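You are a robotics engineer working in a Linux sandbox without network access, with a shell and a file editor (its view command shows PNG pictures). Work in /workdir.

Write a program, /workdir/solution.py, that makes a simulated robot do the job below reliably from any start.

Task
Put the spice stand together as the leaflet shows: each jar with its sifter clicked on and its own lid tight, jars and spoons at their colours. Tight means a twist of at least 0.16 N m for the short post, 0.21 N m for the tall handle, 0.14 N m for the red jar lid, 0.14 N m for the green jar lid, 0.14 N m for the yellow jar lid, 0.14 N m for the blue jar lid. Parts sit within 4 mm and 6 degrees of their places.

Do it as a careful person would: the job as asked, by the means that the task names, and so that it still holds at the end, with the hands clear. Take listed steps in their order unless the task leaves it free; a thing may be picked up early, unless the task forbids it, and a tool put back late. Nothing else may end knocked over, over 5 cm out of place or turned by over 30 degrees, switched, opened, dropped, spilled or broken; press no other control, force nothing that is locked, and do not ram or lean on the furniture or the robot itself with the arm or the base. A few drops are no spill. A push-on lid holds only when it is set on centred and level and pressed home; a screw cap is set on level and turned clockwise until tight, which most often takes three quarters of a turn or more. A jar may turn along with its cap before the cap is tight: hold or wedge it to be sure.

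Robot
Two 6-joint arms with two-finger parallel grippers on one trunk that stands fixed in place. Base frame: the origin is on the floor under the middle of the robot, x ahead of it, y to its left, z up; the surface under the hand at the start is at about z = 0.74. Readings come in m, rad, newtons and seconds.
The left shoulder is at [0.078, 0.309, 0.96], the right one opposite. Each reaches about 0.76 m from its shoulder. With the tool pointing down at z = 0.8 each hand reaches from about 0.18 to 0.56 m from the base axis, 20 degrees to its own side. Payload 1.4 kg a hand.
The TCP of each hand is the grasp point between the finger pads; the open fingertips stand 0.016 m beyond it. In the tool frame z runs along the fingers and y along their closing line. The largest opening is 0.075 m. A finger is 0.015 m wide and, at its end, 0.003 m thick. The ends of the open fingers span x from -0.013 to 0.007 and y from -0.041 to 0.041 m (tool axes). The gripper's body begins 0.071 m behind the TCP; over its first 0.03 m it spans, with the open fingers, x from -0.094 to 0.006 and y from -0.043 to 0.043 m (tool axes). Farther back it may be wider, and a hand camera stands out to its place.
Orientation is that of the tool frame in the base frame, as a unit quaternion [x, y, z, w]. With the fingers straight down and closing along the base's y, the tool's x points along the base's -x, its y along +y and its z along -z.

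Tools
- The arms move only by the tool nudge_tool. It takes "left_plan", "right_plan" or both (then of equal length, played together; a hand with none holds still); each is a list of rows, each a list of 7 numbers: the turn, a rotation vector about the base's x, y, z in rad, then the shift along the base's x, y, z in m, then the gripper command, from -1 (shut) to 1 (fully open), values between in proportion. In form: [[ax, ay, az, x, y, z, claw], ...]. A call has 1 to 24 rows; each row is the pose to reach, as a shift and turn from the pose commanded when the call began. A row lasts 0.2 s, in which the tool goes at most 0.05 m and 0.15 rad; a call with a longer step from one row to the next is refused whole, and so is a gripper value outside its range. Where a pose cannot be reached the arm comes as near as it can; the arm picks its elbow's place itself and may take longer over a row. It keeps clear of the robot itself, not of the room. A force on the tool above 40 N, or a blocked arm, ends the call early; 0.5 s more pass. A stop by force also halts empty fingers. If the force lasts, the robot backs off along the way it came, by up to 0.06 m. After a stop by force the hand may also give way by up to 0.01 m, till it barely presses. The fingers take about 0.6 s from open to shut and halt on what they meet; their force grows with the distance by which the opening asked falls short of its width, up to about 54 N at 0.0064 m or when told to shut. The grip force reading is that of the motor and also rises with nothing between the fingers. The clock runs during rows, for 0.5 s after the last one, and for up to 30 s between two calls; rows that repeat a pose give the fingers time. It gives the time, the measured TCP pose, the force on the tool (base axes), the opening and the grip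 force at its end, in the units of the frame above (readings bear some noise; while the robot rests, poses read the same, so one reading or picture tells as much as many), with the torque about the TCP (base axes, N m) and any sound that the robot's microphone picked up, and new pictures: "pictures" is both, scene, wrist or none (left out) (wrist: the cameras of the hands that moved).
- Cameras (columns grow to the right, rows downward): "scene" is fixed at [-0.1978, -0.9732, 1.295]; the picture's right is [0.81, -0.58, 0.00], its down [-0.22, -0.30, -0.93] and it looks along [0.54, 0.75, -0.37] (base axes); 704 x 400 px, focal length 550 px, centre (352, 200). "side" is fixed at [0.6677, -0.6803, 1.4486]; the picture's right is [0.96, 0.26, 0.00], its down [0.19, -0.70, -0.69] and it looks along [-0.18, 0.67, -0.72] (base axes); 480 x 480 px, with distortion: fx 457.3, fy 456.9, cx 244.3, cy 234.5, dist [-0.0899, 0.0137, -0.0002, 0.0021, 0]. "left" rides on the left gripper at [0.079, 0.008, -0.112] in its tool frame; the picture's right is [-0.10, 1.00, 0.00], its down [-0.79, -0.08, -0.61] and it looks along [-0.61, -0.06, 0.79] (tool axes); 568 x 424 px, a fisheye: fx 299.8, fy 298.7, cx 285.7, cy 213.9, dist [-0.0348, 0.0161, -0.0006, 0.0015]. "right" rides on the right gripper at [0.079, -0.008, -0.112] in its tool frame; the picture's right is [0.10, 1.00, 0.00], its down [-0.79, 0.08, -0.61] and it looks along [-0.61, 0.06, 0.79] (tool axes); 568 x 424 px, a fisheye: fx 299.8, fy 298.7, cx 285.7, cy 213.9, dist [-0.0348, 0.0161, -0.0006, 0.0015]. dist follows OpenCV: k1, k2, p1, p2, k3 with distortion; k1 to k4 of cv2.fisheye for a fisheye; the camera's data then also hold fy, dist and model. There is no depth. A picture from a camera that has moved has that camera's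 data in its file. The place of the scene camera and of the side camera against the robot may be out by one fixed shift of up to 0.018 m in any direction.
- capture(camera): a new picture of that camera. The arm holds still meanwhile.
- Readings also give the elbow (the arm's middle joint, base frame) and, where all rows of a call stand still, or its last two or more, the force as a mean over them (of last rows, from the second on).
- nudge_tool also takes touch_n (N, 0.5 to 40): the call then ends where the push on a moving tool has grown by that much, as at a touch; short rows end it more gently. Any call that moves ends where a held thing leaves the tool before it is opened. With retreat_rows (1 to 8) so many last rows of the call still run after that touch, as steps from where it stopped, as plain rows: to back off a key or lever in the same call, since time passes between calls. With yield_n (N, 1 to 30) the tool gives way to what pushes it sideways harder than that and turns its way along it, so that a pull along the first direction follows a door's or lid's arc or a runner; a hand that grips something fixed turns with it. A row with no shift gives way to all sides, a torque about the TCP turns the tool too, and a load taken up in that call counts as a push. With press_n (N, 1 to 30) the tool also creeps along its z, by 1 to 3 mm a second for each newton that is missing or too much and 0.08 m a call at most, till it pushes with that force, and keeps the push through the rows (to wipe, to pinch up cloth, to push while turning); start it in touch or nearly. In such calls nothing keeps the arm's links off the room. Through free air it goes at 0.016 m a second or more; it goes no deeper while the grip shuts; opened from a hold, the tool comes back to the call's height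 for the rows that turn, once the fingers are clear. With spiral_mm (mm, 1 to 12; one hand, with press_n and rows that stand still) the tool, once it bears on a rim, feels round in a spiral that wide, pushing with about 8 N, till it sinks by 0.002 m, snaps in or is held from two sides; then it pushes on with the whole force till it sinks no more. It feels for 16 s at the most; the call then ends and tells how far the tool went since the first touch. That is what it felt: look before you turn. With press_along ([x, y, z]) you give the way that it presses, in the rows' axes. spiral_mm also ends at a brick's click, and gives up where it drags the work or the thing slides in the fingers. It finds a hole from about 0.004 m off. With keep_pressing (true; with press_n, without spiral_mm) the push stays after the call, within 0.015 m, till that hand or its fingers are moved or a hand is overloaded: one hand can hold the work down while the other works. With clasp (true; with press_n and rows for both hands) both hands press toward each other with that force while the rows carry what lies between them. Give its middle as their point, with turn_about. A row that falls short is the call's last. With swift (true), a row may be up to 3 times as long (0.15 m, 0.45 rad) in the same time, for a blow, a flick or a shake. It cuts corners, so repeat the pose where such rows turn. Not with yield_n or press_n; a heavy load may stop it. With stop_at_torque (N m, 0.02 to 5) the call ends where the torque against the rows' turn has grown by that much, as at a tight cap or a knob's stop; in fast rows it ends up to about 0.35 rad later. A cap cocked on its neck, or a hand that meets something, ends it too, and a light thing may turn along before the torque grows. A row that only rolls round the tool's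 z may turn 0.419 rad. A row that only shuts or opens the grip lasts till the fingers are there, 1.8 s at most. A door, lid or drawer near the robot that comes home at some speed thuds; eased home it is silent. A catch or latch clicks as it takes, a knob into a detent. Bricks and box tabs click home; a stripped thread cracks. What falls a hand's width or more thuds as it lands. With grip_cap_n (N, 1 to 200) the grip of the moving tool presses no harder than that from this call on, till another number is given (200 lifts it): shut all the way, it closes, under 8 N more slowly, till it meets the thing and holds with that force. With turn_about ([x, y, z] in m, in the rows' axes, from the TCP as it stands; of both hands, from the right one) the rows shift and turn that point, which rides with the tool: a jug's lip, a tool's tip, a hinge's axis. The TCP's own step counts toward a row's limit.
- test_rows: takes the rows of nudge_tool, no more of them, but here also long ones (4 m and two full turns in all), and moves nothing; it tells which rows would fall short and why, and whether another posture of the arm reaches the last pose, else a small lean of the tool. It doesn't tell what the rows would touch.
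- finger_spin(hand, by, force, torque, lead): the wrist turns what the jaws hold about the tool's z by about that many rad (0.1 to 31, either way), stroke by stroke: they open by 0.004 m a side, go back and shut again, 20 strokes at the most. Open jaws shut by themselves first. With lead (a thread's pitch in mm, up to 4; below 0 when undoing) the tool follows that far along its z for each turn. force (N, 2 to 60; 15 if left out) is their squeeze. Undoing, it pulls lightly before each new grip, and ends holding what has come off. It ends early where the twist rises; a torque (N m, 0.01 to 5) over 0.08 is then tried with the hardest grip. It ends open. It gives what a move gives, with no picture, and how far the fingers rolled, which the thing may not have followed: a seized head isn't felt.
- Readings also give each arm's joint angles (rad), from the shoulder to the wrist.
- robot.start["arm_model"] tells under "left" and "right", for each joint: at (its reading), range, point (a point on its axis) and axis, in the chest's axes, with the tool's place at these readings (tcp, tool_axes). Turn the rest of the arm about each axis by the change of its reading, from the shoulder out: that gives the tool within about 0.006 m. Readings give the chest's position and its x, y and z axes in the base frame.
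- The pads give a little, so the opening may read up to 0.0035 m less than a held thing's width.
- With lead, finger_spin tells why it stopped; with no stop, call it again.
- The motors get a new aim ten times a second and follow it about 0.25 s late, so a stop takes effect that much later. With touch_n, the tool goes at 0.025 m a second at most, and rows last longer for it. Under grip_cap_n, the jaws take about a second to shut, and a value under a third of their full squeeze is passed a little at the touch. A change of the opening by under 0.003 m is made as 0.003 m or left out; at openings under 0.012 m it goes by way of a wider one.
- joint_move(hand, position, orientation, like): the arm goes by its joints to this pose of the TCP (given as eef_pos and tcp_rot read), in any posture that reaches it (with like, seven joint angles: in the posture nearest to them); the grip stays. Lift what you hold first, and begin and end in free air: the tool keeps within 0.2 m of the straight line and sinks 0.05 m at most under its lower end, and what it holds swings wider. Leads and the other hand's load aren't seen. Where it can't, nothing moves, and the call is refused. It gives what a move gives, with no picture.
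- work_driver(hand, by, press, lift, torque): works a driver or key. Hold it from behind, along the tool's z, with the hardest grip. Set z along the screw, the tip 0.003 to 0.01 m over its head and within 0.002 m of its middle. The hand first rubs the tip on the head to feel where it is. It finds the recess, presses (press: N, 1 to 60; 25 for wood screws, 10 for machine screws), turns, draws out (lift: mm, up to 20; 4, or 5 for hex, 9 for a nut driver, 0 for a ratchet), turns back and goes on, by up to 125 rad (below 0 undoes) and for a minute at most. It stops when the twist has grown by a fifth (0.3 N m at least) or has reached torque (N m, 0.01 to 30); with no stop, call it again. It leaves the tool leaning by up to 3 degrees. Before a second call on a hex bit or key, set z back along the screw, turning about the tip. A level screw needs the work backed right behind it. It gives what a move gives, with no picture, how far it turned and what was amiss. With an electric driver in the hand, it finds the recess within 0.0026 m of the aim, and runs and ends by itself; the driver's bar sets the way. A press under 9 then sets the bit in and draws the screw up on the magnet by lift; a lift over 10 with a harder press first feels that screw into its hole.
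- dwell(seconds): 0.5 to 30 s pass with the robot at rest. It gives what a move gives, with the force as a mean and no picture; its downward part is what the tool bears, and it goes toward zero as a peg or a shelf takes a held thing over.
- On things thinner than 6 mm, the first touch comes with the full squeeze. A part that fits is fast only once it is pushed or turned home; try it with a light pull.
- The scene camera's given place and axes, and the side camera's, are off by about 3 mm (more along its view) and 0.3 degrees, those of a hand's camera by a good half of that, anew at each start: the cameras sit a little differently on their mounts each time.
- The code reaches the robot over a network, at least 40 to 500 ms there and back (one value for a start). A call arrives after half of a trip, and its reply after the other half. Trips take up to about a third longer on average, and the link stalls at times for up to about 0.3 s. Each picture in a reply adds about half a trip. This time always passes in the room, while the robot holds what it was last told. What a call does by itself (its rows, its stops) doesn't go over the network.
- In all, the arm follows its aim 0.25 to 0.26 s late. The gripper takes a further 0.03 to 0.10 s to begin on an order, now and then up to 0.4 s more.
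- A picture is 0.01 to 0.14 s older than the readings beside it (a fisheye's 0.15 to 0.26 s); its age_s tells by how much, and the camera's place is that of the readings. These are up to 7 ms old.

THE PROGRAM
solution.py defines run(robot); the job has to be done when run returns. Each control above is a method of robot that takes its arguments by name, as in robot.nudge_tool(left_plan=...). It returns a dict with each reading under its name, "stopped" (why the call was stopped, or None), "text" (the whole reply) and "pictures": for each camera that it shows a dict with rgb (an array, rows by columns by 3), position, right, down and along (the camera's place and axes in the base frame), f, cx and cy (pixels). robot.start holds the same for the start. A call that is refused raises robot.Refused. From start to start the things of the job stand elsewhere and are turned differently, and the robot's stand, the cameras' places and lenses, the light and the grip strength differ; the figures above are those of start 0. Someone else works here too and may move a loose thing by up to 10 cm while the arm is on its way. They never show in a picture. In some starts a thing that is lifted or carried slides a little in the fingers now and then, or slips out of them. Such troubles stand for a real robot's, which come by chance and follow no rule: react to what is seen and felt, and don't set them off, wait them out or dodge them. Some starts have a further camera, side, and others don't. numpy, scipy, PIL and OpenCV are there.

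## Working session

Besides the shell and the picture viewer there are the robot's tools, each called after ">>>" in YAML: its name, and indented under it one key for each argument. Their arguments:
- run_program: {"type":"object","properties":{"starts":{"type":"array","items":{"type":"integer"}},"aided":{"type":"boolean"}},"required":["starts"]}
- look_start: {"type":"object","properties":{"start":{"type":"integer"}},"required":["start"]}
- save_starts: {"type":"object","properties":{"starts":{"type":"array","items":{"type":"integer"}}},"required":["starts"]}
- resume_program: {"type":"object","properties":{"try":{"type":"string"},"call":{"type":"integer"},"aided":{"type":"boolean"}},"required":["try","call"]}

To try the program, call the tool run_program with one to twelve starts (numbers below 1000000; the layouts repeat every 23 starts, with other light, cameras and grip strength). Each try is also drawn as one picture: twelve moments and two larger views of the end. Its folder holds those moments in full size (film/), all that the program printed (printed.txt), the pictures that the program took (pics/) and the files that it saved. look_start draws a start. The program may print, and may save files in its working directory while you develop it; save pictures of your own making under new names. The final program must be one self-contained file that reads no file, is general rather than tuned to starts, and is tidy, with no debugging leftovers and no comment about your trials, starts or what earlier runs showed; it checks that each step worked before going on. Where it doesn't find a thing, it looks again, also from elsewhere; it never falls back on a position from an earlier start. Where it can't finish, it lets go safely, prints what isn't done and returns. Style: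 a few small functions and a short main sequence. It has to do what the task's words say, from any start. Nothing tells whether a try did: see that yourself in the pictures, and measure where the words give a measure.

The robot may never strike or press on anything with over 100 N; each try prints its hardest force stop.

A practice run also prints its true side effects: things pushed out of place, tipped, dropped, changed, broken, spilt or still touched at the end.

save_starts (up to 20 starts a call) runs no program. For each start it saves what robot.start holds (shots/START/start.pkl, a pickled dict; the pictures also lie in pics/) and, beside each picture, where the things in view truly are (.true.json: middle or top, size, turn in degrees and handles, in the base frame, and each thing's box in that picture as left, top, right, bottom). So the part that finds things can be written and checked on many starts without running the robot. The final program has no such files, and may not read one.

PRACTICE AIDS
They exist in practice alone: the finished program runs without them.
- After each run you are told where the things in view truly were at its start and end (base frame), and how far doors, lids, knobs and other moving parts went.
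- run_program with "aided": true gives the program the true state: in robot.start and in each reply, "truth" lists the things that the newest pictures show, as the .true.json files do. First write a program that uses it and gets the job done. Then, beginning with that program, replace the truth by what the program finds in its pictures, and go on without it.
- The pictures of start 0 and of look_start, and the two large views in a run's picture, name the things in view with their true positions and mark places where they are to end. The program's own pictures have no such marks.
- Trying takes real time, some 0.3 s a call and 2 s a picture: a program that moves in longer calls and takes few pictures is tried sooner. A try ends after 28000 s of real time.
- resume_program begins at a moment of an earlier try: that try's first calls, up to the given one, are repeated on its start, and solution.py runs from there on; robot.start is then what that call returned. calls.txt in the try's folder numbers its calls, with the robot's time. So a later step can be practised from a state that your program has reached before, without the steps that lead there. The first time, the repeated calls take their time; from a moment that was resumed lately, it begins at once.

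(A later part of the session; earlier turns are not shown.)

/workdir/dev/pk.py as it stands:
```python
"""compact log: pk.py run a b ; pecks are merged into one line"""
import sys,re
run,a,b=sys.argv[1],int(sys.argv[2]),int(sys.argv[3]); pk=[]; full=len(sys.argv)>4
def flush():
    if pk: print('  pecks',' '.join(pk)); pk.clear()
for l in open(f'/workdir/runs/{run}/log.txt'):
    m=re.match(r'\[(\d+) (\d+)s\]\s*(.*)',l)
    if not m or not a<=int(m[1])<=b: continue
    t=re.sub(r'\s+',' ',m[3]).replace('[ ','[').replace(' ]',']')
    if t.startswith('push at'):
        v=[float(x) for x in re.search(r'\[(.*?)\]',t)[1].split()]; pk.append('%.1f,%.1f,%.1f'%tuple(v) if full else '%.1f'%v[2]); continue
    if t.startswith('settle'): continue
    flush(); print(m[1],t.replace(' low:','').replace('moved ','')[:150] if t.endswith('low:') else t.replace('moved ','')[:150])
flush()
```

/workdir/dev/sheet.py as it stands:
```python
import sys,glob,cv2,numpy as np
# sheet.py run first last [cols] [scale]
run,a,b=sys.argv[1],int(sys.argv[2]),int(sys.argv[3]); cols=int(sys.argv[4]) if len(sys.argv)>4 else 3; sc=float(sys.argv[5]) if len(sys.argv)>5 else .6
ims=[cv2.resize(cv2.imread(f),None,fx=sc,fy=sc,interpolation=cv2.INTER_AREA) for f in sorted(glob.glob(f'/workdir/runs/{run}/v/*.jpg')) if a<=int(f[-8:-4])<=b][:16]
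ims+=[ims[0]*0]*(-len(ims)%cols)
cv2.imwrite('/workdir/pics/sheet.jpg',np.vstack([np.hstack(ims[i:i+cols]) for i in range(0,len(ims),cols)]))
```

>>> run_program:
  starts: [93,94,96,99,100,103,104,105,106,107,110,113]

```text
start 93: the program ran to its end; ended at 2512 s after 1398 calls; force stops 0; side effects: none; picture: runs/046_start93/film.png
truly, at the start (base frame, m): spice stand base middle [0.532, -0.086, 0.754], turned -96.0 degrees; holder plate middle [0.65, 0.122, 0.763], turned -85.0 degrees; paprika spice jar middle [0.384, -0.142, 0.785], turned 80.0 degrees; red measuring spoon middle [0.38, 0.157, 0.746], turned -180.0 degrees; sage spice jar middle [0.394, -0.226, 0.785], turned -111.0 degrees; green measuring spoon middle [0.43, 0.143, 0.746], turned -179.0 degrees; mustard spice jar middle [0.583, -0.223, 0.785], turned 74.0 degrees; yellow measuring spoon middle [0.497, 0.165, 0.745], turned 180.0 degrees; allspice spice jar middle [0.669, -0.14, 0.785], turned 174.0 degrees; blue measuring spoon middle [0.535, 0.165, 0.745], turned 180.0 degrees; short post middle [0.668, -0.253, 0.753], turned 131.0 degrees; tall handle middle [0.372, -0.047, 0.754], turned -10.0 degrees; white sifter middle [0.378, 0.041, 0.744], turned -168.0 degrees; red jar lid middle [0.584, -0.318, 0.75], turned 69.0 degrees; white sifter middle [0.445, 0.049, 0.744], turned 79.0 degrees; green jar lid middle [0.704, -0.346, 0.75], turned -90.0 degrees
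truly, at the end (base frame, m): spice stand base middle [0.459, -0.098, 0.754], turned -104.0 degrees; holder plate middle [0.459, -0.099, 0.807], turned -134.0 degrees; paprika spice jar middle [0.459, -0.15, 0.801], turned 110.0 degrees; red measuring spoon middle [0.415, -0.143, 0.812], turned -22.0 degrees; sage spice jar middle [0.509, -0.097, 0.801], turned -90.0 degrees; green measuring spoon middle [0.509, -0.144, 0.809], turned -16.0 degrees; mustard spice jar middle [0.458, -0.049, 0.801], turned -93.0 degrees; yellow measuring spoon middle [0.506, -0.052, 0.806], turned -174.0 degrees; allspice spice jar middle [0.409, -0.099, 0.801], turned 125.0 degrees; blue measuring spoon middle [0.412, -0.052, 0.804], turned 179.0 degrees; short post middle [0.459, -0.098, 0.786], turned -41.0 degrees; tall handle middle [0.459, -0.098, 0.853], turned -82.0 degrees; white sifter middle [0.409, -0.099, 0.845], turned 122.0 degrees; red jar lid middle [0.459, -0.15, 0.842], turned -47.0 degrees; white sifter middle [0.459, -0.15, 0.845], turned 119.0 degrees; green jar lid middle [0.509, -0.097, 0.842], turned 51.0 degrees
[1398 2512s] END real 2834 cpu 142 pics 376 moves 2192 MB 239

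start 94: the program ran to its end; ended at 3783 s after 1902 calls; force stops 0; side effects: none; picture: runs/046_start94/film.png
truly, at the start (base frame, m): spice stand base middle [0.506, -0.078, 0.754], turned -89.0 degrees; holder plate middle [0.576, 0.129, 0.763], turned -173.0 degrees; paprika spice jar middle [0.367, -0.153, 0.785], turned 11.0 degrees; red measuring spoon middle [0.385, 0.165, 0.746], turned 178.0 degrees; sage spice jar middle [0.496, -0.231, 0.785], turned -85.0 degrees; green measuring spoon middle [0.437, 0.16, 0.746], turned 180.0 degrees; mustard spice jar middle [0.603, -0.231, 0.785], turned -58.0 degrees; yellow measuring spoon middle [0.491, 0.164, 0.746], turned 179.0 degrees; allspice spice jar middle [0.646, -0.013, 0.785], turned -64.0 degrees; blue measuring spoon middle [0.554, 0.174, 0.745], turned -173.0 degrees; short post middle [0.732, -0.032, 0.753], turned -91.0 degrees; tall handle middle [0.725, -0.346, 0.753], turned -82.0 degrees; white sifter middle [0.361, 0.052, 0.744], turned 16.0 degrees; red jar lid middle [0.539, -0.323, 0.75], turned -16.0 degrees; white sifter middle [0.44, 0.067, 0.744], turned 68.0 degrees; green jar lid middle [0.755, -0.24, 0.75], turned -23.0 degrees
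truly, at the end (base frame, m): spice stand base middle [0.44, -0.084, 0.754], turned -96.0 degrees; holder plate middle [0.44, -0.084, 0.807], turned 130.0 degrees; paprika spice jar middle [0.389, -0.08, 0.801], turned -18.0 degrees; red measuring spoon middle [0.397, -0.038, 0.812], turned -169.0 degrees; sage spice jar middle [0.434, -0.134, 0.801], turned -119.0 degrees; green measuring spoon middle [0.39, -0.126, 0.809], turned -20.0 degrees; mustard spice jar middle [0.489, -0.087, 0.801], turned -80.0 degrees; yellow measuring spoon middle [0.483, -0.134, 0.806], turned -26.0 degrees; allspice spice jar middle [0.445, -0.034, 0.801], turned -139.0 degrees; blue measuring spoon middle [0.491, -0.04, 0.804], turned 160.0 degrees; short post middle [0.44, -0.084, 0.786], turned -22.0 degrees; tall handle middle [0.44, -0.084, 0.853], turned -101.0 degrees; white sifter middle [0.434, -0.134, 0.845], turned -97.0 degrees; red jar lid middle [0.389, -0.08, 0.842], turned 150.0 degrees; white sifter middle [0.489, -0.087, 0.845], turned -29.0 degrees; green jar lid middle [0.434, -0.134, 0.842], turned 149.0 degrees
[1182 2371s] TROUBLE something has been moved
[1902 3783s] END real 4187 cpu 191 pics 614 moves 3261 MB 285

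start 96: the program ran to its end; ended at 3217 s after 1720 calls; force stops 0; side effects: none; picture: runs/046_start96/film.png
truly, at the start (base frame, m): spice stand base middle [0.462, 0.019, 0.754], turned 48.0 degrees; holder plate middle [0.405, 0.229, 0.763], turned -44.0 degrees; paprika spice jar middle [0.377, -0.134, 0.785], turned -42.0 degrees; red measuring spoon middle [0.196, 0.056, 0.746], turned -134.0 degrees; sage spice jar middle [0.438, -0.175, 0.785], turned 0.0 degrees; green measuring spoon middle [0.225, 0.108, 0.746], turned -134.0 degrees; mustard spice jar middle [0.541, -0.103, 0.785], turned -69.0 degrees; yellow measuring spoon middle [0.271, 0.132, 0.745], turned -134.0 degrees; allspice spice jar middle [0.645, 0.0, 0.785], turned 75.0 degrees; blue measuring spoon middle [0.287, 0.172, 0.745], turned -133.0 degrees; short post middle [0.737, 0.036, 0.753], turned 71.0 degrees; tall handle middle [0.585, 0.105, 0.753], turned -13.0 degrees; white sifter middle [0.311, -0.061, 0.744], turned -16.0 degrees; red jar lid middle [0.653, -0.107, 0.75], turned 144.0 degrees; white sifter middle [0.305, 0.034, 0.744], turned 135.0 degrees; green jar lid middle [0.753, -0.045, 0.75], turned -39.0 degrees
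truly, at the end (base frame, m): spice stand base middle [0.42, 0.024, 0.754], turned 46.0 degrees; holder plate middle [0.42, 0.024, 0.807], turned -43.0 degrees; paprika spice jar middle [0.469, 0.027, 0.801], turned -48.0 degrees; red measuring spoon middle [0.468, -0.017, 0.812], turned 3.0 degrees; sage spice jar middle [0.419, 0.074, 0.801], turned -69.0 degrees; green measuring spoon middle [0.466, 0.071, 0.809], turned -160.0 degrees; mustard spice jar middle [0.369, 0.023, 0.801], turned 126.0 degrees; yellow measuring spoon middle [0.37, 0.07, 0.806], turned 165.0 degrees; allspice spice jar middle [0.42, -0.025, 0.801], turned 128.0 degrees; blue measuring spoon middle [0.374, -0.025, 0.804], turned 18.0 degrees; short post middle [0.42, 0.024, 0.786], turned -118.0 degrees; tall handle middle [0.42, 0.024, 0.853], turned 15.0 degrees; white sifter middle [0.369, 0.023, 0.845], turned -114.0 degrees; red jar lid middle [0.469, 0.027, 0.842], turned -18.0 degrees; white sifter middle [0.419, 0.074, 0.845], turned 61.0 degrees; green jar lid middle [0.419, 0.074, 0.842], turned 47.0 degrees
[1549 2932s] TROUBLE the right hand does not get where it should
[1720 3217s] END real 3549 cpu 198 pics 492 moves 2741 MB 274

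start 99: the program ran to its end; ended at 3011 s after 1540 calls; force stops 0; side effects: none; picture: runs/046_start99/film.png
truly, at the start (base frame, m): spice stand base middle [0.463, 0.003, 0.754], turned 5.0 degrees; holder plate middle [0.59, 0.223, 0.762], turned 94.0 degrees; paprika spice jar middle [0.281, -0.152, 0.785], turned -18.0 degrees; red measuring spoon middle [0.318, 0.238, 0.746], turned 170.0 degrees; sage spice jar middle [0.418, -0.125, 0.785], turned -89.0 degrees; green measuring spoon middle [0.391, 0.263, 0.746], turned 178.0 degrees; mustard spice jar middle [0.516, -0.157, 0.785], turned -88.0 degrees; yellow measuring spoon middle [0.44, 0.246, 0.745], turned 177.0 degrees; allspice spice jar middle [0.588, -0.178, 0.785], turned 132.0 degrees; blue measuring spoon middle [0.485, 0.265, 0.745], turned 180.0 degrees; short post middle [0.624, -0.098, 0.753], turned 160.0 degrees; tall handle middle [0.324, -0.01, 0.754], turned 176.0 degrees; white sifter middle [0.326, 0.059, 0.744], turned -6.0 degrees; red jar lid middle [0.51, -0.227, 0.75], turned -175.0 degrees; white sifter middle [0.322, 0.121, 0.744], turned 72.0 degrees; green jar lid middle [0.596, -0.249, 0.75], turned -6.0 degrees
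truly, at the end (base frame, m): spice stand base middle [0.419, 0.025, 0.754], turned -2.0 degrees; holder plate middle [0.418, 0.024, 0.807], turned 50.0 degrees; paprika spice jar middle [0.414, 0.075, 0.801], turned -78.0 degrees; red measuring spoon middle [0.462, 0.071, 0.812], turned -170.0 degrees; sage spice jar middle [0.367, 0.019, 0.801], turned 36.0 degrees; green measuring spoon middle [0.367, 0.065, 0.809], turned -175.0 degrees; mustard spice jar middle [0.423, -0.025, 0.801], turned 41.0 degrees; yellow measuring spoon middle [0.376, -0.026, 0.806], turned -40.0 degrees; allspice spice jar middle [0.468, 0.03, 0.801], turned 95.0 degrees; blue measuring spoon middle [0.469, -0.02, 0.804], turned 5.0 degrees; short post middle [0.419, 0.025, 0.786], turned 150.0 degrees; tall handle middle [0.419, 0.025, 0.853], turned 128.0 degrees; white sifter middle [0.414, 0.075, 0.845], turned -91.0 degrees; red jar lid middle [0.414, 0.075, 0.842], turned 78.0 degrees; white sifter middle [0.423, -0.025, 0.845], turned -66.0 degrees; green jar lid middle [0.367, 0.019, 0.842], turned 134.0 degrees
[1540 3010s] END real 3436 cpu 149 pics 392 moves 2778 MB 253

start 100: the program ran to its end; ended at 3051 s after 1624 calls; force stops 0; side effects: none; picture: runs/046_start100/film.png
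truly, at the start (base frame, m): spice stand base middle [0.455, -0.075, 0.754], turned -90.0 degrees; holder plate middle [0.604, 0.124, 0.763], turned -93.0 degrees; paprika spice jar middle [0.33, -0.174, 0.785], turned 176.0 degrees; red measuring spoon middle [0.327, 0.164, 0.746], turned -172.0 degrees; sage spice jar middle [0.41, -0.212, 0.785], turned 175.0 degrees; green measuring spoon middle [0.387, 0.16, 0.746], turned 180.0 degrees; mustard spice jar middle [0.479, -0.206, 0.785], turned -97.0 degrees; yellow measuring spoon middle [0.435, 0.166, 0.745], turned -177.0 degrees; allspice spice jar middle [0.637, -0.148, 0.785], turned -77.0 degrees; blue measuring spoon middle [0.488, 0.168, 0.745], turned -179.0 degrees; short post middle [0.654, -0.055, 0.753], turned 97.0 degrees; tall handle middle [0.732, -0.295, 0.753], turned -94.0 degrees; white sifter middle [0.322, -0.022, 0.744], turned 119.0 degrees; red jar lid middle [0.512, -0.324, 0.75], turned 80.0 degrees; white sifter middle [0.383, 0.044, 0.744], turned 76.0 degrees; green jar lid middle [0.556, -0.224, 0.75], turned 83.0 degrees
truly, at the end (base frame, m): spice stand base middle [0.454, -0.073, 0.754], turned -94.0 degrees; holder plate middle [0.453, -0.072, 0.807], turned -128.0 degrees; paprika spice jar middle [0.458, -0.122, 0.802], turned 85.0 degrees; red measuring spoon middle [0.412, -0.121, 0.812], turned -7.0 degrees; sage spice jar middle [0.503, -0.065, 0.801], turned 142.0 degrees; green measuring spoon middle [0.507, -0.112, 0.809], turned -23.0 degrees; mustard spice jar middle [0.449, -0.023, 0.801], turned -57.0 degrees; yellow measuring spoon middle [0.495, -0.021, 0.806], turned -152.0 degrees; allspice spice jar middle [0.403, -0.077, 0.802], turned -151.0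 degrees; blue measuring spoon middle [0.401, -0.031, 0.804], turned -160.0 degrees; short post middle [0.454, -0.073, 0.786], turned 105.0 degrees; tall handle middle [0.454, -0.073, 0.853], turned 133.0 degrees; white sifter middle [0.458, -0.122, 0.845], turned 102.0 degrees; red jar lid middle [0.458, -0.122, 0.842], turned -40.0 degrees; white sifter middle [0.403, -0.077, 0.845], turned -14.0 degrees; green jar lid middle [0.503, -0.065, 0.842], turned -128.0 degrees
[351 729s] TROUBLE the handle cannot be put there as it is held
[631 1240s] TROUBLE the right arm was stopped
[679 1328s] TROUBLE the right arm was stopped
[1624 3051s] END real 3332 cpu 158 pics 467 moves 2595 MB 246

start 103: the program ran to its end; ended at 3794 s after 1883 calls; force stops 0; side effects: none; picture: runs/046_start103/film.png
truly, at the start (base frame, m): spice stand base middle [0.507, 0.089, 0.754], turned -47.0 degrees; holder plate middle [0.374, 0.247, 0.761], turned -52.0 degrees; paprika spice jar middle [0.438, -0.104, 0.785], turned 74.0 degrees; red measuring spoon middle [0.203, 0.087, 0.746], turned -134.0 degrees; sage spice jar middle [0.534, -0.073, 0.785], turned -54.0 degrees; green measuring spoon middle [0.272, 0.188, 0.746], turned -129.0 degrees; mustard spice jar middle [0.594, -0.022, 0.785], turned -40.0 degrees; yellow measuring spoon middle [0.302, 0.23, 0.745], turned -129.0 degrees; allspice spice jar middle [0.681, -0.008, 0.785], turned -56.0 degrees; blue measuring spoon middle [0.33, 0.268, 0.745], turned -129.0 degrees; short post middle [0.646, 0.113, 0.753], turned -42.0 degrees; tall handle middle [0.402, -0.006, 0.753], turned -86.0 degrees; white sifter middle [0.298, 0.003, 0.744], turned 130.0 degrees; red jar lid middle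 [0.641, -0.074, 0.75], turned 133.0 degrees; white sifter middle [0.333, 0.092, 0.744], turned 134.0 degrees; green jar lid middle [0.738, 0.072, 0.75], turned -157.0 degrees
truly, at the end (base frame, m): spice stand base middle [0.433, 0.068, 0.754], turned -55.0 degrees; holder plate middle [0.434, 0.069, 0.807], turned -127.0 degrees; paprika spice jar middle [0.441, 0.021, 0.801], turned 128.0 degrees; red measuring spoon middle [0.393, 0.02, 0.812], turned 3.0 degrees; sage spice jar middle [0.482, 0.077, 0.801], turned 176.0 degrees; green measuring spoon middle [0.488, 0.031, 0.809], turned -12.0 degrees; mustard spice jar middle [0.428, 0.12, 0.801], turned -69.0 degrees; yellow measuring spoon middle [0.474, 0.122, 0.806], turned -139.0 degrees; allspice spice jar middle [0.383, 0.063, 0.801], turned -55.0 degrees; blue measuring spoon middle [0.38, 0.11, 0.804], turned -148.0 degrees; short post middle [0.433, 0.068, 0.786], turned -12.0 degrees; tall handle middle [0.433, 0.068, 0.853], turned 11.0 degrees; white sifter middle [0.428, 0.12, 0.845], turned -159.0 degrees; red jar lid middle [0.441, 0.021, 0.842], turned -37.0 degrees; white sifter middle [0.383, 0.063, 0.845], turned 16.0 degrees; green jar lid middle [0.482, 0.077, 0.842], turned -2.0 degrees
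[380 916s] TROUBLE the post does not enter its seat
[1883 3794s] END real 4041 cpu 210 pics 537 moves 3168 MB 267

start 104: the program ran to its end; ended at 3782 s after 1853 calls; force stops 0; side effects: none; picture: runs/046_start104/film.png
truly, at the start (base frame, m): spice stand base middle [0.475, 0.009, 0.754], turned -37.0 degrees; holder plate middle [0.414, 0.244, 0.763], turned -45.0 degrees; paprika spice jar middle [0.418, -0.14, 0.785], turned -173.0 degrees; red measuring spoon middle [0.229, 0.006, 0.746], turned -127.0 degrees; sage spice jar middle [0.474, -0.213, 0.785], turned -72.0 degrees; green measuring spoon middle [0.241, 0.089, 0.746], turned -138.0 degrees; mustard spice jar middle [0.583, -0.086, 0.785], turned -18.0 degrees; yellow measuring spoon middle [0.265, 0.142, 0.745], turned -135.0 degrees; allspice spice jar middle [0.664, 0.095, 0.785], turned 134.0 degrees; blue measuring spoon middle [0.291, 0.181, 0.745], turned -140.0 degrees; short post middle [0.551, 0.218, 0.753], turned 90.0 degrees; tall handle middle [0.601, 0.15, 0.753], turned -17.0 degrees; white sifter middle [0.362, -0.084, 0.744], turned -83.0 degrees; red jar lid middle [0.686, -0.028, 0.75], turned 103.0 degrees; white sifter middle [0.32, 0.037, 0.744], turned 135.0 degrees; green jar lid middle [0.67, -0.128, 0.75], turned 146.0 degrees
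truly, at the end (base frame, m): spice stand base middle [0.423, 0.041, 0.754], turned -38.0 degrees; holder plate middle [0.422, 0.041, 0.807], turned -46.0 degrees; paprika spice jar middle [0.473, 0.041, 0.801], turned 104.0 degrees; red measuring spoon middle [0.469, -0.004, 0.812], turned -15.0 degrees; sage spice jar middle [0.424, 0.092, 0.801], turned -128.0 degrees; green measuring spoon middle [0.471, 0.084, 0.809], turned -178.0 degrees; mustard spice jar middle [0.372, 0.041, 0.801], turned -65.0 degrees; yellow measuring spoon middle [0.377, 0.087, 0.806], turned -153.0 degrees; allspice spice jar middle [0.421, -0.008, 0.801], turned 139.0 degrees; blue measuring spoon middle [0.375, -0.006, 0.804], turned -2.0 degrees; short post middle [0.423, 0.041, 0.786], turned 135.0 degrees; tall handle middle [0.423, 0.041, 0.853], turned 90.0 degrees; white sifter middle [0.421, -0.008, 0.845], turned -12.0 degrees; red jar lid middle [0.473, 0.041, 0.842], turned -96.0 degrees; white sifter middle [0.424, 0.092, 0.845], turned 110.0 degrees; green jar lid middle [0.424, 0.092, 0.842], turned -2.0 degrees
[132 315s] TROUBLE something has been moved
[1054 2199s] TROUBLE the yellow lid does not enter its seat
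[1853 3782s] END real 4316 cpu 181 pics 562 moves 3463 MB 296

start 105: the program ran to its end; ended at 3620 s after 1565 calls; force stops 0; side effects: none; picture: runs/046_start105/film.png
truly, at the start (base frame, m): spice stand base middle [0.54, -0.037, 0.754], turned -78.0 degrees; holder plate middle [0.661, 0.17, 0.763], turned -97.0 degrees; paprika spice jar middle [0.364, -0.214, 0.785], turned -109.0 degrees; red measuring spoon middle [0.382, 0.195, 0.746], turned -176.0 degrees; sage spice jar middle [0.454, -0.189, 0.785], turned -86.0 degrees; green measuring spoon middle [0.437, 0.21, 0.746], turned 180.0 degrees; mustard spice jar middle [0.564, -0.193, 0.785], turned -98.0 degrees; yellow measuring spoon middle [0.49, 0.201, 0.745], turned 178.0 degrees; allspice spice jar middle [0.703, -0.209, 0.785], turned 154.0 degrees; blue measuring spoon middle [0.531, 0.223, 0.745], turned 178.0 degrees; short post middle [0.687, -0.032, 0.753], turned 17.0 degrees; tall handle middle [0.379, -0.099, 0.753], turned -140.0 degrees; white sifter middle [0.386, 0.069, 0.744], turned -3.0 degrees; red jar lid middle [0.567, -0.264, 0.75], turned 91.0 degrees; white sifter middle [0.449, 0.103, 0.744], turned 90.0 degrees; green jar lid middle [0.654, -0.286, 0.75], turned 147.0 degrees
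truly, at the end (base frame, m): spice stand base middle [0.441, -0.056, 0.754], turned -81.0 degrees; holder plate middle [0.441, -0.057, 0.807], turned -141.0 degrees; paprika spice jar middle [0.435, -0.107, 0.801], turned -168.0 degrees; red measuring spoon middle [0.39, -0.095, 0.812], turned -8.0 degrees; sage spice jar middle [0.49, -0.061, 0.801], turned -103.0 degrees; green measuring spoon middle [0.483, -0.107, 0.809], turned -4.0 degrees; mustard spice jar middle [0.445, -0.008, 0.801], turned 20.0 degrees; yellow measuring spoon middle [0.493, -0.016, 0.806], turned 174.0 degrees; allspice spice jar middle [0.39, -0.052, 0.801], turned 156.0 degrees; blue measuring spoon middle [0.398, -0.004, 0.804], turned -166.0 degrees; short post middle [0.441, -0.056, 0.786], turned 95.0 degrees; tall handle middle [0.441, -0.056, 0.853], turned 80.0 degrees; white sifter middle [0.39, -0.052, 0.845], turned -74.0 degrees; red jar lid middle [0.435, -0.107, 0.842], turned 48.0 degrees; white sifter middle [0.49, -0.061, 0.845], turned 40.0 degrees; green jar lid middle [0.49, -0.061, 0.842], turned -88.0 degrees
[562 1328s] TROUBLE no free way for the right arm
[960 2204s] TROUBLE something has been moved
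[1565 3620s] END real 3932 cpu 158 pics 506 moves 3157 MB 292

start 106: the program ran to its end; ended at 4490 s after 1764 calls; force stops 0; side effects: none; picture: runs/046_start106/film.png
truly, at the start (base frame, m): spice stand base middle [0.515, -0.036, 0.754], turned -90.0 degrees; holder plate middle [0.697, 0.151, 0.763], turned -88.0 degrees; paprika spice jar middle [0.384, -0.194, 0.785], turned 5.0 degrees; red measuring spoon middle [0.359, 0.22, 0.746], turned -179.0 degrees; sage spice jar middle [0.38, -0.115, 0.785], turned -95.0 degrees; green measuring spoon middle [0.429, 0.218, 0.746], turned 175.0 degrees; mustard spice jar middle [0.502, -0.178, 0.785], turned 102.0 degrees; yellow measuring spoon middle [0.48, 0.205, 0.745], turned 178.0 degrees; allspice spice jar middle [0.619, -0.185, 0.785], turned -157.0 degrees; blue measuring spoon middle [0.57, 0.198, 0.745], turned -174.0 degrees; short post middle [0.742, -0.083, 0.753], turned -166.0 degrees; tall handle middle [0.375, 0.021, 0.753], turned 170.0 degrees; white sifter middle [0.368, 0.113, 0.744], turned 22.0 degrees; red jar lid middle [0.66, -0.297, 0.75], turned 3.0 degrees; white sifter middle [0.438, 0.106, 0.744], turned 107.0 degrees; green jar lid middle [0.709, -0.224, 0.75], turned 63.0 degrees
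truly, at the end (base frame, m): spice stand base middle [0.439, -0.067, 0.754], turned -94.0 degrees; holder plate middle [0.697, 0.151, 0.763], turned -88.0 degrees; paprika spice jar middle [0.384, -0.194, 0.785], turned 5.0 degrees; red measuring spoon middle [0.359, 0.22, 0.746], turned -179.0 degrees; sage spice jar middle [0.564, -0.263, 0.785], turned 25.0 degrees; green measuring spoon middle [0.429, 0.218, 0.746], turned 175.0 degrees; mustard spice jar middle [0.502, -0.178, 0.785], turned 102.0 degrees; yellow measuring spoon middle [0.48, 0.205, 0.745], turned 178.0 degrees; allspice spice jar middle [0.619, -0.185, 0.785], turned -155.0 degrees; blue measuring spoon middle [0.57, 0.198, 0.745], turned -174.0 degrees; short post middle [0.531, 0.253, 0.753], turned 159.0 degrees; tall handle middle [0.642, 0.015, 0.753], turned -145.0 degrees; white sifter middle [0.368, 0.113, 0.744], turned 22.0 degrees; red jar lid middle [0.66, -0.297, 0.75], turned 3.0 degrees; white sifter middle [0.438, 0.106, 0.744], turned 107.0 degrees; green jar lid middle [0.709, -0.224, 0.75], turned 63.0 degrees
[510 1180s] TROUBLE the fingers missed the post
[690 1643s] TROUBLE the post or its place is not in sight
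[867 2110s] TROUBLE the post or its place is not in sight
[1050 2603s] TROUBLE the post or its place is not in sight
[1139 2834s] TROUBLE the post or its place is not in sight
[1228 3064s] TROUBLE the post or its place is not in sight
[1399 3517s] TROUBLE the post or its place is not in sight
[1493 3768s] TROUBLE the post or its place is not in sight
[1583 4007s] TROUBLE the post or its place is not in sight
[1759 4482s] TROUBLE the post or its place is not in sight
[1759 4482s] GAVE UP post
[1764 4490s] END real 3281 cpu 438 pics 751 moves 1951 MB 298

start 107: the program ran to its end; ended at 3316 s after 1585 calls; force stops 0; side effects: none; picture: runs/046_start107/film.png
truly, at the start (base frame, m): spice stand base middle [0.537, 0.007, 0.754], turned 167.0 degrees; holder plate middle [0.665, 0.23, 0.763], turned -90.0 degrees; paprika spice jar middle [0.372, -0.13, 0.785], turned -117.0 degrees; red measuring spoon middle [0.368, 0.237, 0.746], turned 169.0 degrees; sage spice jar middle [0.474, -0.131, 0.785], turned -94.0 degrees; green measuring spoon middle [0.44, 0.255, 0.746], turned -176.0 degrees; mustard spice jar middle [0.555, -0.147, 0.785], turned 67.0 degrees; yellow measuring spoon middle [0.489, 0.255, 0.745], turned -177.0 degrees; allspice spice jar middle [0.711, -0.176, 0.785], turned 53.0 degrees; blue measuring spoon middle [0.55, 0.264, 0.745], turned 175.0 degrees; short post middle [0.397, -0.003, 0.753], turned 102.0 degrees; tall handle middle [0.717, -0.012, 0.753], turned -12.0 degrees; white sifter middle [0.379, 0.12, 0.744], turned -148.0 degrees; red jar lid middle [0.554, -0.219, 0.75], turned -3.0 degrees; white sifter middle [0.444, 0.155, 0.744], turned 90.0 degrees; green jar lid middle [0.629, -0.206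, 0.75], turned 94.0 degrees
truly, at the end (base frame, m): spice stand base middle [0.432, 0.037, 0.754], turned 157.0 degrees; holder plate middle [0.432, 0.038, 0.807], turned -110.0 degrees; paprika spice jar middle [0.454, -0.006, 0.801], turned 9.0 degrees; red measuring spoon middle [0.41, -0.02, 0.812], turned -26.0 degrees; sage spice jar middle [0.478, 0.06, 0.801], turned 179.0 degrees; green measuring spoon middle [0.496, 0.017, 0.809], turned -10.0 degrees; mustard spice jar middle [0.412, 0.084, 0.801], turned -1.0 degrees; yellow measuring spoon middle [0.456, 0.1, 0.806], turned -173.0 degrees; allspice spice jar middle [0.387, 0.018, 0.801], turned -52.0 degrees; blue measuring spoon middle [0.37, 0.062, 0.804], turned 173.0 degrees; short post middle [0.432, 0.037, 0.786], turned 162.0 degrees; tall handle middle [0.432, 0.037, 0.853], turned 56.0 degrees; white sifter middle [0.454, -0.006, 0.845], turned 137.0 degrees; red jar lid middle [0.454, -0.006, 0.842], turned -100.0 degrees; white sifter middle [0.387, 0.018, 0.845], turned 72.0 degrees; green jar lid middle [0.478, 0.06, 0.842], turned -64.0 degrees
[1585 3316s] END real 3664 cpu 171 pics 443 moves 2930 MB 286

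start 110: the program ran to its end; ended at 2560 s after 1354 calls; force stops 0; side effects: none; picture: runs/046_start110/film.png
truly, at the start (base frame, m): spice stand base middle [0.466, -0.08, 0.754], turned 92.0 degrees; holder plate middle [0.601, 0.12, 0.762], turned 101.0 degrees; paprika spice jar middle [0.311, -0.256, 0.785], turned 162.0 degrees; red measuring spoon middle [0.316, 0.145, 0.746], turned -172.0 degrees; sage spice jar middle [0.425, -0.253, 0.785], turned -27.0 degrees; green measuring spoon middle [0.382, 0.163, 0.746], turned -180.0 degrees; mustard spice jar middle [0.59, -0.158, 0.785], turned -87.0 degrees; yellow measuring spoon middle [0.438, 0.163, 0.745], turned 180.0 degrees; allspice spice jar middle [0.59, -0.23, 0.785], turned -91.0 degrees; blue measuring spoon middle [0.485, 0.165, 0.745], turned 180.0 degrees; short post middle [0.666, -0.069, 0.753], turned 101.0 degrees; tall handle middle [0.334, -0.104, 0.753], turned -176.0 degrees; white sifter middle [0.314, 0.032, 0.744], turned 165.0 degrees; red jar lid middle [0.503, -0.243, 0.75], turned 105.0 degrees; white sifter middle [0.382, 0.067, 0.744], turned 80.0 degrees; green jar lid middle [0.702, -0.286, 0.75], turned -130.0 degrees
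truly, at the end (base frame, m): spice stand base middle [0.448, -0.112, 0.754], turned 78.0 degrees; holder plate middle [0.449, -0.112, 0.807], turned 33.0 degrees; paprika spice jar middle [0.46, -0.064, 0.801], turned 143.0 degrees; red measuring spoon middle [0.505, -0.08, 0.812], turned 172.0 degrees; sage spice jar middle [0.4, -0.1, 0.801], turned 103.0 degrees; green measuring spoon middle [0.413, -0.058, 0.809], turned -166.0 degrees; mustard spice jar middle [0.438, -0.161, 0.801], turned -39.0 degrees; yellow measuring spoon middle [0.393, -0.148, 0.806], turned -27.0 degrees; allspice spice jar middle [0.498, -0.123, 0.801], turned -166.0 degrees; blue measuring spoon middle [0.485, -0.169, 0.804], turned -26.0 degrees; short post middle [0.448, -0.112, 0.786], turned 179.0 degrees; tall handle middle [0.448, -0.112, 0.853], turned 98.0 degrees; white sifter middle [0.498, -0.123, 0.845], turned 49.0 degrees; red jar lid middle [0.46, -0.064, 0.842], turned -34.0 degrees; white sifter middle [0.46, -0.064, 0.845], turned 94.0 degrees; green jar lid middle [0.4, -0.1, 0.842], turned 17.0 degrees
[1354 2560s] END real 2867 cpu 135 pics 370 moves 2245 MB 294

start 113: the program ran to its end; ended at 2961 s after 1524 calls; force stops 0; side effects: none; picture: runs/046_start113/film.png
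truly, at the start (base frame, m): spice stand base middle [0.502, -0.02, 0.754], turned -86.0 degrees; holder plate middle [0.563, 0.178, 0.76], turned -3.0 degrees; paprika spice jar middle [0.392, -0.158, 0.785], turned -84.0 degrees; red measuring spoon middle [0.367, 0.198, 0.746], turned -173.0 degrees; sage spice jar middle [0.475, -0.199, 0.785], turned -137.0 degrees; green measuring spoon middle [0.429, 0.196, 0.746], turned 179.0 degrees; mustard spice jar middle [0.554, -0.18, 0.785], turned -99.0 degrees; yellow measuring spoon middle [0.503, 0.217, 0.745], turned -179.0 degrees; allspice spice jar middle [0.703, -0.048, 0.785], turned -4.0 degrees; blue measuring spoon middle [0.551, 0.22, 0.745], turned -179.0 degrees; short post middle [0.377, 0.016, 0.753], turned 75.0 degrees; tall handle middle [0.678, -0.121, 0.753], turned -74.0 degrees; white sifter middle [0.366, 0.101, 0.744], turned 89.0 degrees; red jar lid middle [0.558, -0.255, 0.75], turned 77.0 degrees; white sifter middle [0.444, 0.105, 0.744], turned 90.0 degrees; green jar lid middle [0.673, -0.198, 0.75], turned 179.0 degrees
truly, at the end (base frame, m): spice stand base middle [0.435, -0.065, 0.754], turned -85.0 degrees; holder plate middle [0.435, -0.065, 0.807], turned -55.0 degrees; paprika spice jar middle [0.484, -0.072, 0.801], turned -19.0 degrees; red measuring spoon middle [0.475, -0.115, 0.812], turned -13.0 degrees; sage spice jar middle [0.442, -0.016, 0.801], turned -110.0 degrees; green measuring spoon middle [0.49, -0.028, 0.809], turned -174.0 degrees; mustard spice jar middle [0.385, -0.055, 0.801], turned -118.0 degrees; yellow measuring spoon middle [0.397, -0.01, 0.806], turned -160.0 degrees; allspice spice jar middle [0.425, -0.114, 0.801], turned -10.0 degrees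; blue measuring spoon middle [0.38, -0.104, 0.804], turned -20.0 degrees; short post middle [0.435, -0.065, 0.786], turned 54.0 degrees; tall handle middle [0.435, -0.065, 0.853], turned 104.0 degrees; white sifter middle [0.425, -0.114, 0.845], turned 138.0 degrees; red jar lid middle [0.484, -0.072, 0.842], turned -122.0 degrees; white sifter middle [0.442, -0.016, 0.845], turned -10.0 degrees; green jar lid middle [0.442, -0.016, 0.842], turned 24.0 degrees
[1343 2637s] TROUBLE the left hand does not get where it should
[1524 2961s] END real 3272 cpu 152 pics 446 moves 2551 MB 256
```

```bash
cd /workdir; grep -v "  look\|  settle\|push" runs/046_start106/log.txt | head -90 | cut -c1-200
```

```text
[38 70s]   find base 0.41 [0.5, -0.038] up 16
[38 70s]   find red spoon 0.07 [0.917, 0.008] axis -173 16
[38 70s]   find red spoon 0.64 [0.35, 0.224] axis -88 16
[38 70s]   find handle 0.49 [0.369, 0.025] axis -90 16
[46 111s]   find post 0.42 [0.738, -0.073] axis -166 16
[54 138s] SURVEY [] base 0.41 plate 0.46 lid 0.78 lid 0.47 lid 0.72 lid 0.80 jar 0.47 jar 0.57 jar 0.50 jar 0.48 spoon 0.59 spoon 0.52 spoon 0.51 spoon 0.64 sifter 0.81 sifter 0.75 sifter 0.70 sifter 
[54 138s] CARRY r green jar h64 t12 p12 i0 -> up [0.56, -0.26]
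[62 156s]   grip 44.9 F 27
[64 158s]   wander 4 1.1s
[76 185s] CARRY l handle h46 t-131 p44 i0 -> lying [0.6, 0.06]
[88 213s]   grip 13.6 F 35
[100 232s] CARRY r base h23 t-30 p30 i0 -> up [0.42, -0.06]
[113 254s]   grip 7.1 F 51
[119 266s] SEARCH
[155 341s]   find base 0.68 [0.435, -0.061] up 16
[155 341s]   lost: []
[155 341s] MOUNT post real 361 cpu 44 pics 64 moves 150 MB 217
[155 341s] CARRY r post h53 t36 p58 i25 -> lying [0.53, 0.26]
[172 386s]   grip 7.1 F 4
[173 387s]   grip 6.1 F 46
[185 407s] MOVE l post h30 t44 p46 i0 -> up [0.43, -0.06]
[191 422s] TROUBLE something has been moved
[193 424s] SEARCH
[228 495s]   find post 0.22 [0.331, -0.254] axis 93 16
[236 522s]   find post 0.21 [0.56, -0.299] axis 179 16
[242 540s]   find post 0.20 [0.497, 0.243] up 16
[253 572s]   find post 0.16 [0.742, -0.295] axis -83 16
[260 595s]   find post 0.16 [0.521, -0.116] axis 117 16
[269 622s]   find post 0.21 [0.649, -0.142] axis -87 16
[278 655s]   lost: ['post']
[278 655s] MOUNT post real 604 cpu 81 pics 116 moves 287 MB 295
[278 655s] SEARCH
[313 724s]   lost: []
[313 724s] CARRY r post h21 t90 p29 i29 -> lying [0.57, -0.04]
[330 780s] TROUBLE the post is not where it was
[332 782s] MOUNT post real 699 cpu 95 pics 142 moves 340 MB 298
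[332 782s] SEARCH
[367 852s]   lost: []
[367 852s] CARRY r post h21 t90 p29 i29 -> lying [0.52, 0.03]
[386 912s] TROUBLE the post is not where it was
[388 914s] SEARCH
[423 982s]   lost: []
[423 982s] MOUNT post real 842 cpu 110 pics 185 moves 424 MB 298
[423 982s] CARRY r post h21 t90 p29 i29 -> lying [0.52, 0.05]
[439 1037s] TROUBLE the post is not where it was
[441 1039s] MOUNT post real 885 cpu 120 pics 192 moves 449 MB 298
[441 1039s] SEARCH
[475 1105s]   lost: []
[475 1105s] CARRY r post h13 t90 p24 i24 -> lying [0.55, 0.01]
[509 1179s]   grip 1.0 F 0
[510 1180s]   grip 1.0 F 0
[510 1180s] TROUBLE the fingers missed the post
[515 1186s] SEARCH
[551 1254s]   find post 0.27 [0.332, -0.277] axis -87 16
[559 1278s]   find post 0.23 [0.582, -0.3] axis 180 16
[566 1296s]   find post 0.19 [0.282, -0.259] axis 163 16
[575 1324s]   find post 0.19 [0.3, -0.236] up 16
[583 1351s]   find post 0.18 [0.518, -0.28] axis 111 16
[591 1379s]   find post 0.15 [0.615, -0.14] up 16
[601 1408s]   lost: ['post']
[601 1408s] MOUNT post real 1142 cpu 155 pics 258 moves 601 MB 298
[601 1408s] SEARCH
[636 1477s]   find post 0.27 [0.302, -0.265] axis -1 16
[646 1508s]   find post 0.23 [0.576, -0.3] axis 180 16
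[654 1530s]   find post 0.21 [0.603, -0.143] axis -82 16
[665 1564s]   find post 0.20 [0.584, 0.2] axis -8 16
[674 1593s]   find post 0.21 [0.603, -0.282] axis 93 16
[682 1617s]   find post 0.21 [0.328, -0.251] up 16
[690 1643s]   lost: ['post']
[690 1643s] TROUBLE the post or its place is not in sight
[692 1645s] SEARCH
[728 1717s]   find post 0.24 [0.331, -0.252] axis 89 16
[737 1744s]   find post 0.22 [0.556, -0.301] axis 179 16
[743 1762s]   find post 0.27 [0.462, -0.303] axis -178 16
[751 1784s]   find post 0.22 [0.817, -0.275] axis 118 16
[761 1815s]   find post 0.20 [0.284, -0.258] axis -163 16
[769 1843s]   find post 0.19 [0.782, -0.299] axis -87 16
[776 1863s]   lost: ['post']
[776 1863s] MOUNT post real 1453 cpu 198 pics 336 moves 784 MB 298
[776 1863s] SEARCH
[812 1937s]   find post 0.21 [0.469, -0.303] axis -172 16
[822 1966s]   find post 0.21 [0.327, -0.235] up 16
[832 1997s]   find post 0.22 [0.501, -0.149] axis -52 16
[841 2025s]   find post 0.20 [0.555, -0.301] axis -179 16
[848 2049s]   find post 0.20 [0.431, -0.304] axis -85 16
[859 2085s]   find post 0.19 [0.327, -0.273] axis -98 16
[867 2110s]   lost: ['post']
[867 2110s] TROUBLE the post or its place is not in sight
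[869 2113s] SEARCH
[905 2184s]   find post 0.28 [0.329, -0.229] up 16
```

View /workdir/runs/046_start106/film.png

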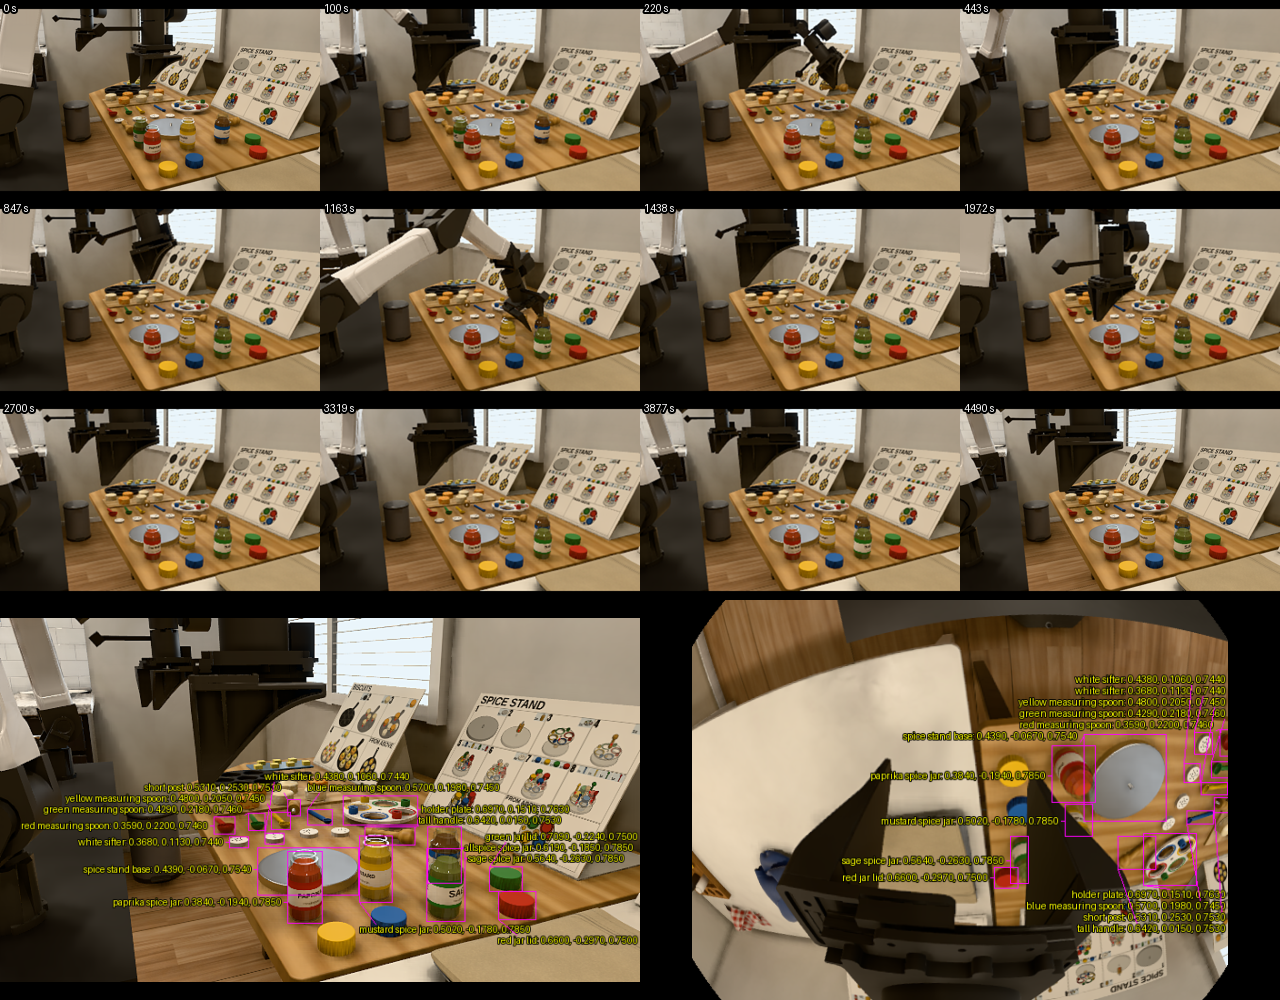

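```bash
cd /workdir && python3 dev/pk.py 046_start106 155 232 f | cut -c1-200; python3 dev/sheet.py 046_start106 172 192 3 0.6; ls runs/046_start106 | head -40
```

```text
155 find base 0.68 [0.435, -0.061] up 16
155 lost: []
155 MOUNT post real 361 cpu 44 pics 64 moves 150 MB 217
155 CARRY r post h53 t36 p58 i25 -> lying [0.53, 0.26]
157 look post 0.65 [-0. -0. -0.1] 0.1deg
160 look yellow jar 0.73 [-0. -0. 0.] 0.0deg
163 look post 0.80 [-0. -0.1 -0.3] 0.1deg
165 look post 0.90 [-0. 0. -0.2] 0.1deg
169 look post 0.89 [-0.1 -0.3 0.1] 0.0deg
172 grip 7.1 F 4
173 grip 6.1 F 46
175 look post -1.00 [0.2 -0.6 -0.5] 0.0deg
177 look post -1.00 [1.7 -1.4 -3.6] 0.3deg
179 look post -1.00 [1.9 -1.3 -1.4] 0.2deg
  pecks -53.4,-329.4,-4.4
185 look post 0.90 [-4.6 -0.2 -0.1] 1.1deg
185 MOVE l post h30 t44 p46 i0 -> up [0.43, -0.06]
189 look post 0.78 [0.2 0.4 -0.] 0.1deg
191 look post 0.25 [-0.1 0.1 -0.] 0.0deg
191 TROUBLE something has been moved
193 SEARCH
228 find post 0.22 [0.331, -0.254] axis 93 16
calls.txt
ck_0054s.pkl
ck_0155.pkl
ck_0278.pkl
ck_0332.pkl
ck_0423.pkl
ck_0441.pkl
ck_0601.pkl
ck_0776.pkl
ck_0960.pkl
ck_1052.pkl
ck_1141.pkl
ck_1315.pkl
ck_1401.pkl
ck_1495.pkl
ck_1668.pkl
film
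film.png
log.txt
pics
printed.txt
solution.py
v
```

View /workdir/pics/sheet.jpg

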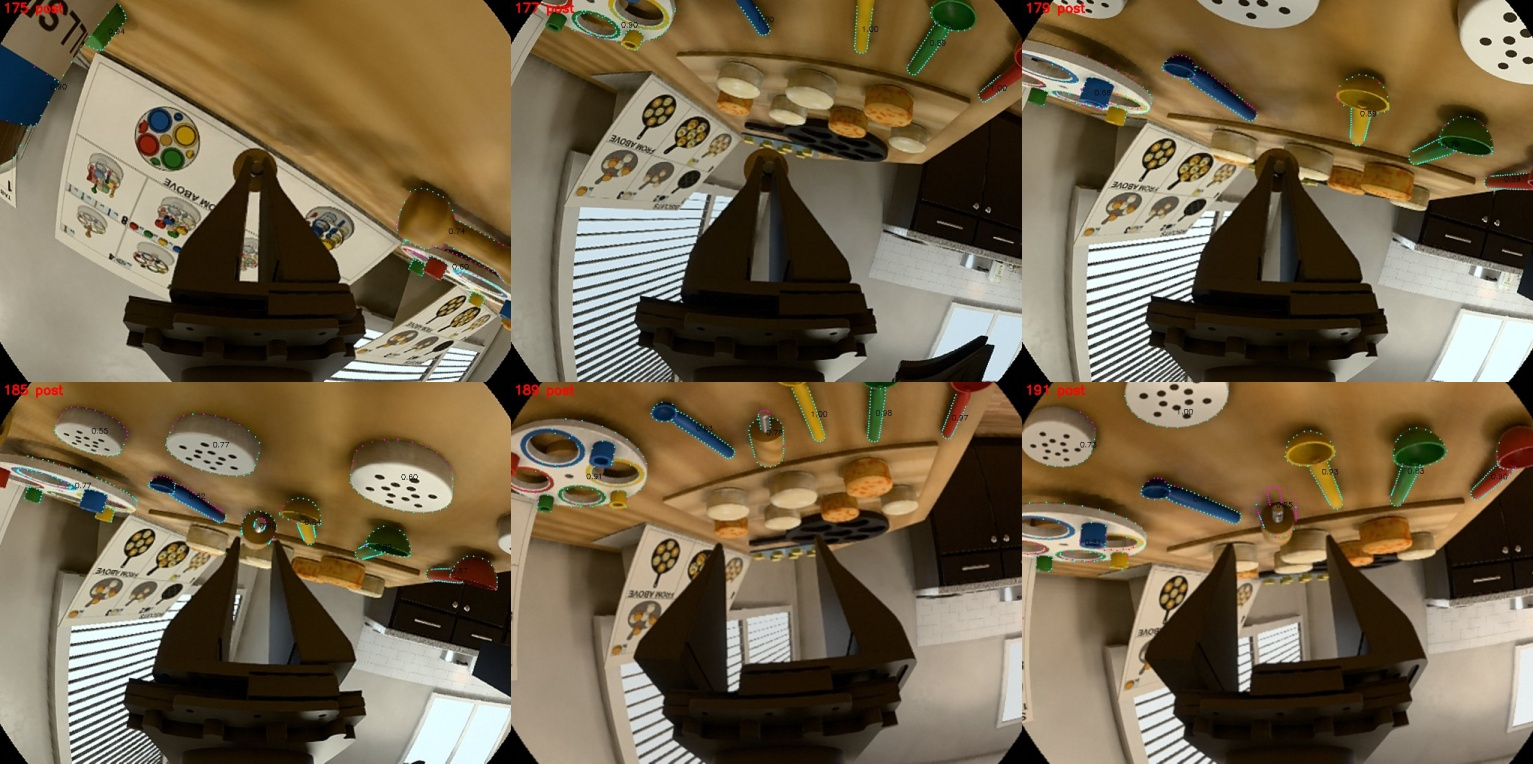

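```bash
cd /workdir && python3 dev/pk.py 046_start100 612 700 f | cut -c1-230; cat dev/replay.py
```

```text
  pecks -1.8,-1.0,32.3 -1.5,-1.1,21.6 -1.5,-1.3,5.5 -2.0,-0.4,-1.0 -1.8,-0.6,-1.0
617 look red jar 0.76 [-0.1 -0.3 0.1] 0.1deg
621 look red jar 0.78 [0. -0.2 -0.7] 1.1deg
621 CONFIRM red jar [0.3 -0.1 -0.7] tilt 1.1 
621 DONE red jar
621 MOUNT green jar real 1152 cpu 90 pics 181 moves 773 MB 246
621 MOVE r green jar h64 t-12 p11 i0 -> up [0.5, -0.06]
623 look green jar 0.72 [-0. 0. -0.] 0.0deg
625 look green jar 0.73 [-0. 0. 0.] 0.0deg
629 grip 44.9 F 30
630 robot: stopped in row 5 (right hand): the held thing left the tool; the commanded pose is now the measured one
631 TROUBLE the right arm was stopped
634 SEARCH
669 find green jar 0.50 [0.41, -0.211] up 16
669 lost: []
669 MOUNT green jar real 1215 cpu 95 pics 203 moves 808 MB 246
669 MOVE r green jar h86 t-24 p24 i0 -> up [0.5, -0.06]
671 look green jar 0.69 [-0.7 0.3 0.] 0.1deg
673 look green jar 0.73 [-0.2 0.1 -0.] 0.1deg
675 grip 36.1 F 30
677 look green jar 0.75 [-0.7 -0.4 -0.] 0.7deg
678 robot: stopped in row 5 (right hand): the held thing left the tool; the commanded pose is now the measured one
679 TROUBLE the right arm was stopped
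682 SEARCH
"""Views rebuilt from a run's saved pictures"""
import sys,json,glob,pickle; sys.path[:0]=['/workdir/dev','/workdir']
from sol import *
np.set_printoptions(precision=3,suppress=True,linewidth=200)
class R:
    Refused=KeyError
    def __init__(s,n): s.start=pickle.load(open(f'/workdir/shots/{n}/start.pkl','rb'))
def cam(p): return frame(Rotation.from_matrix(np.transpose([p[k] for k in('right','down','along')])).as_matrix(),p['position'])
def cell(n):
    job=Job(R(n))
    for a in job.arms: a.mount0=inv(fk(a.side,a.q))@cam(job.robot.start['pictures'][a.hand])
    return job
def views(job,run,a,b):
    out=[]
    for f in sorted(glob.glob(f'/workdir/runs/{run}/pics/*.png')):
        n,hand=f.split('/')[-1][:-4].split('_')
        if a<=int(n)<=b and hand in('left','right'):
            p=json.load(open(f[:-3]+'json')); p['rgb']=cv2.imread(f)[...,::-1].copy(); arm=job.arms[hand=='right']
            arm.q=ik(arm.side,cam(p)@inv(arm.mount0))[0]; arm.gap=OPEN; out.append(View(arm,p))
    return out
def survey(job,V):
    job.tour=lambda:V; job.find_wooden=lambda p,v:None
    for a in job.arms: a.reset=lambda:None
    job.survey()
```

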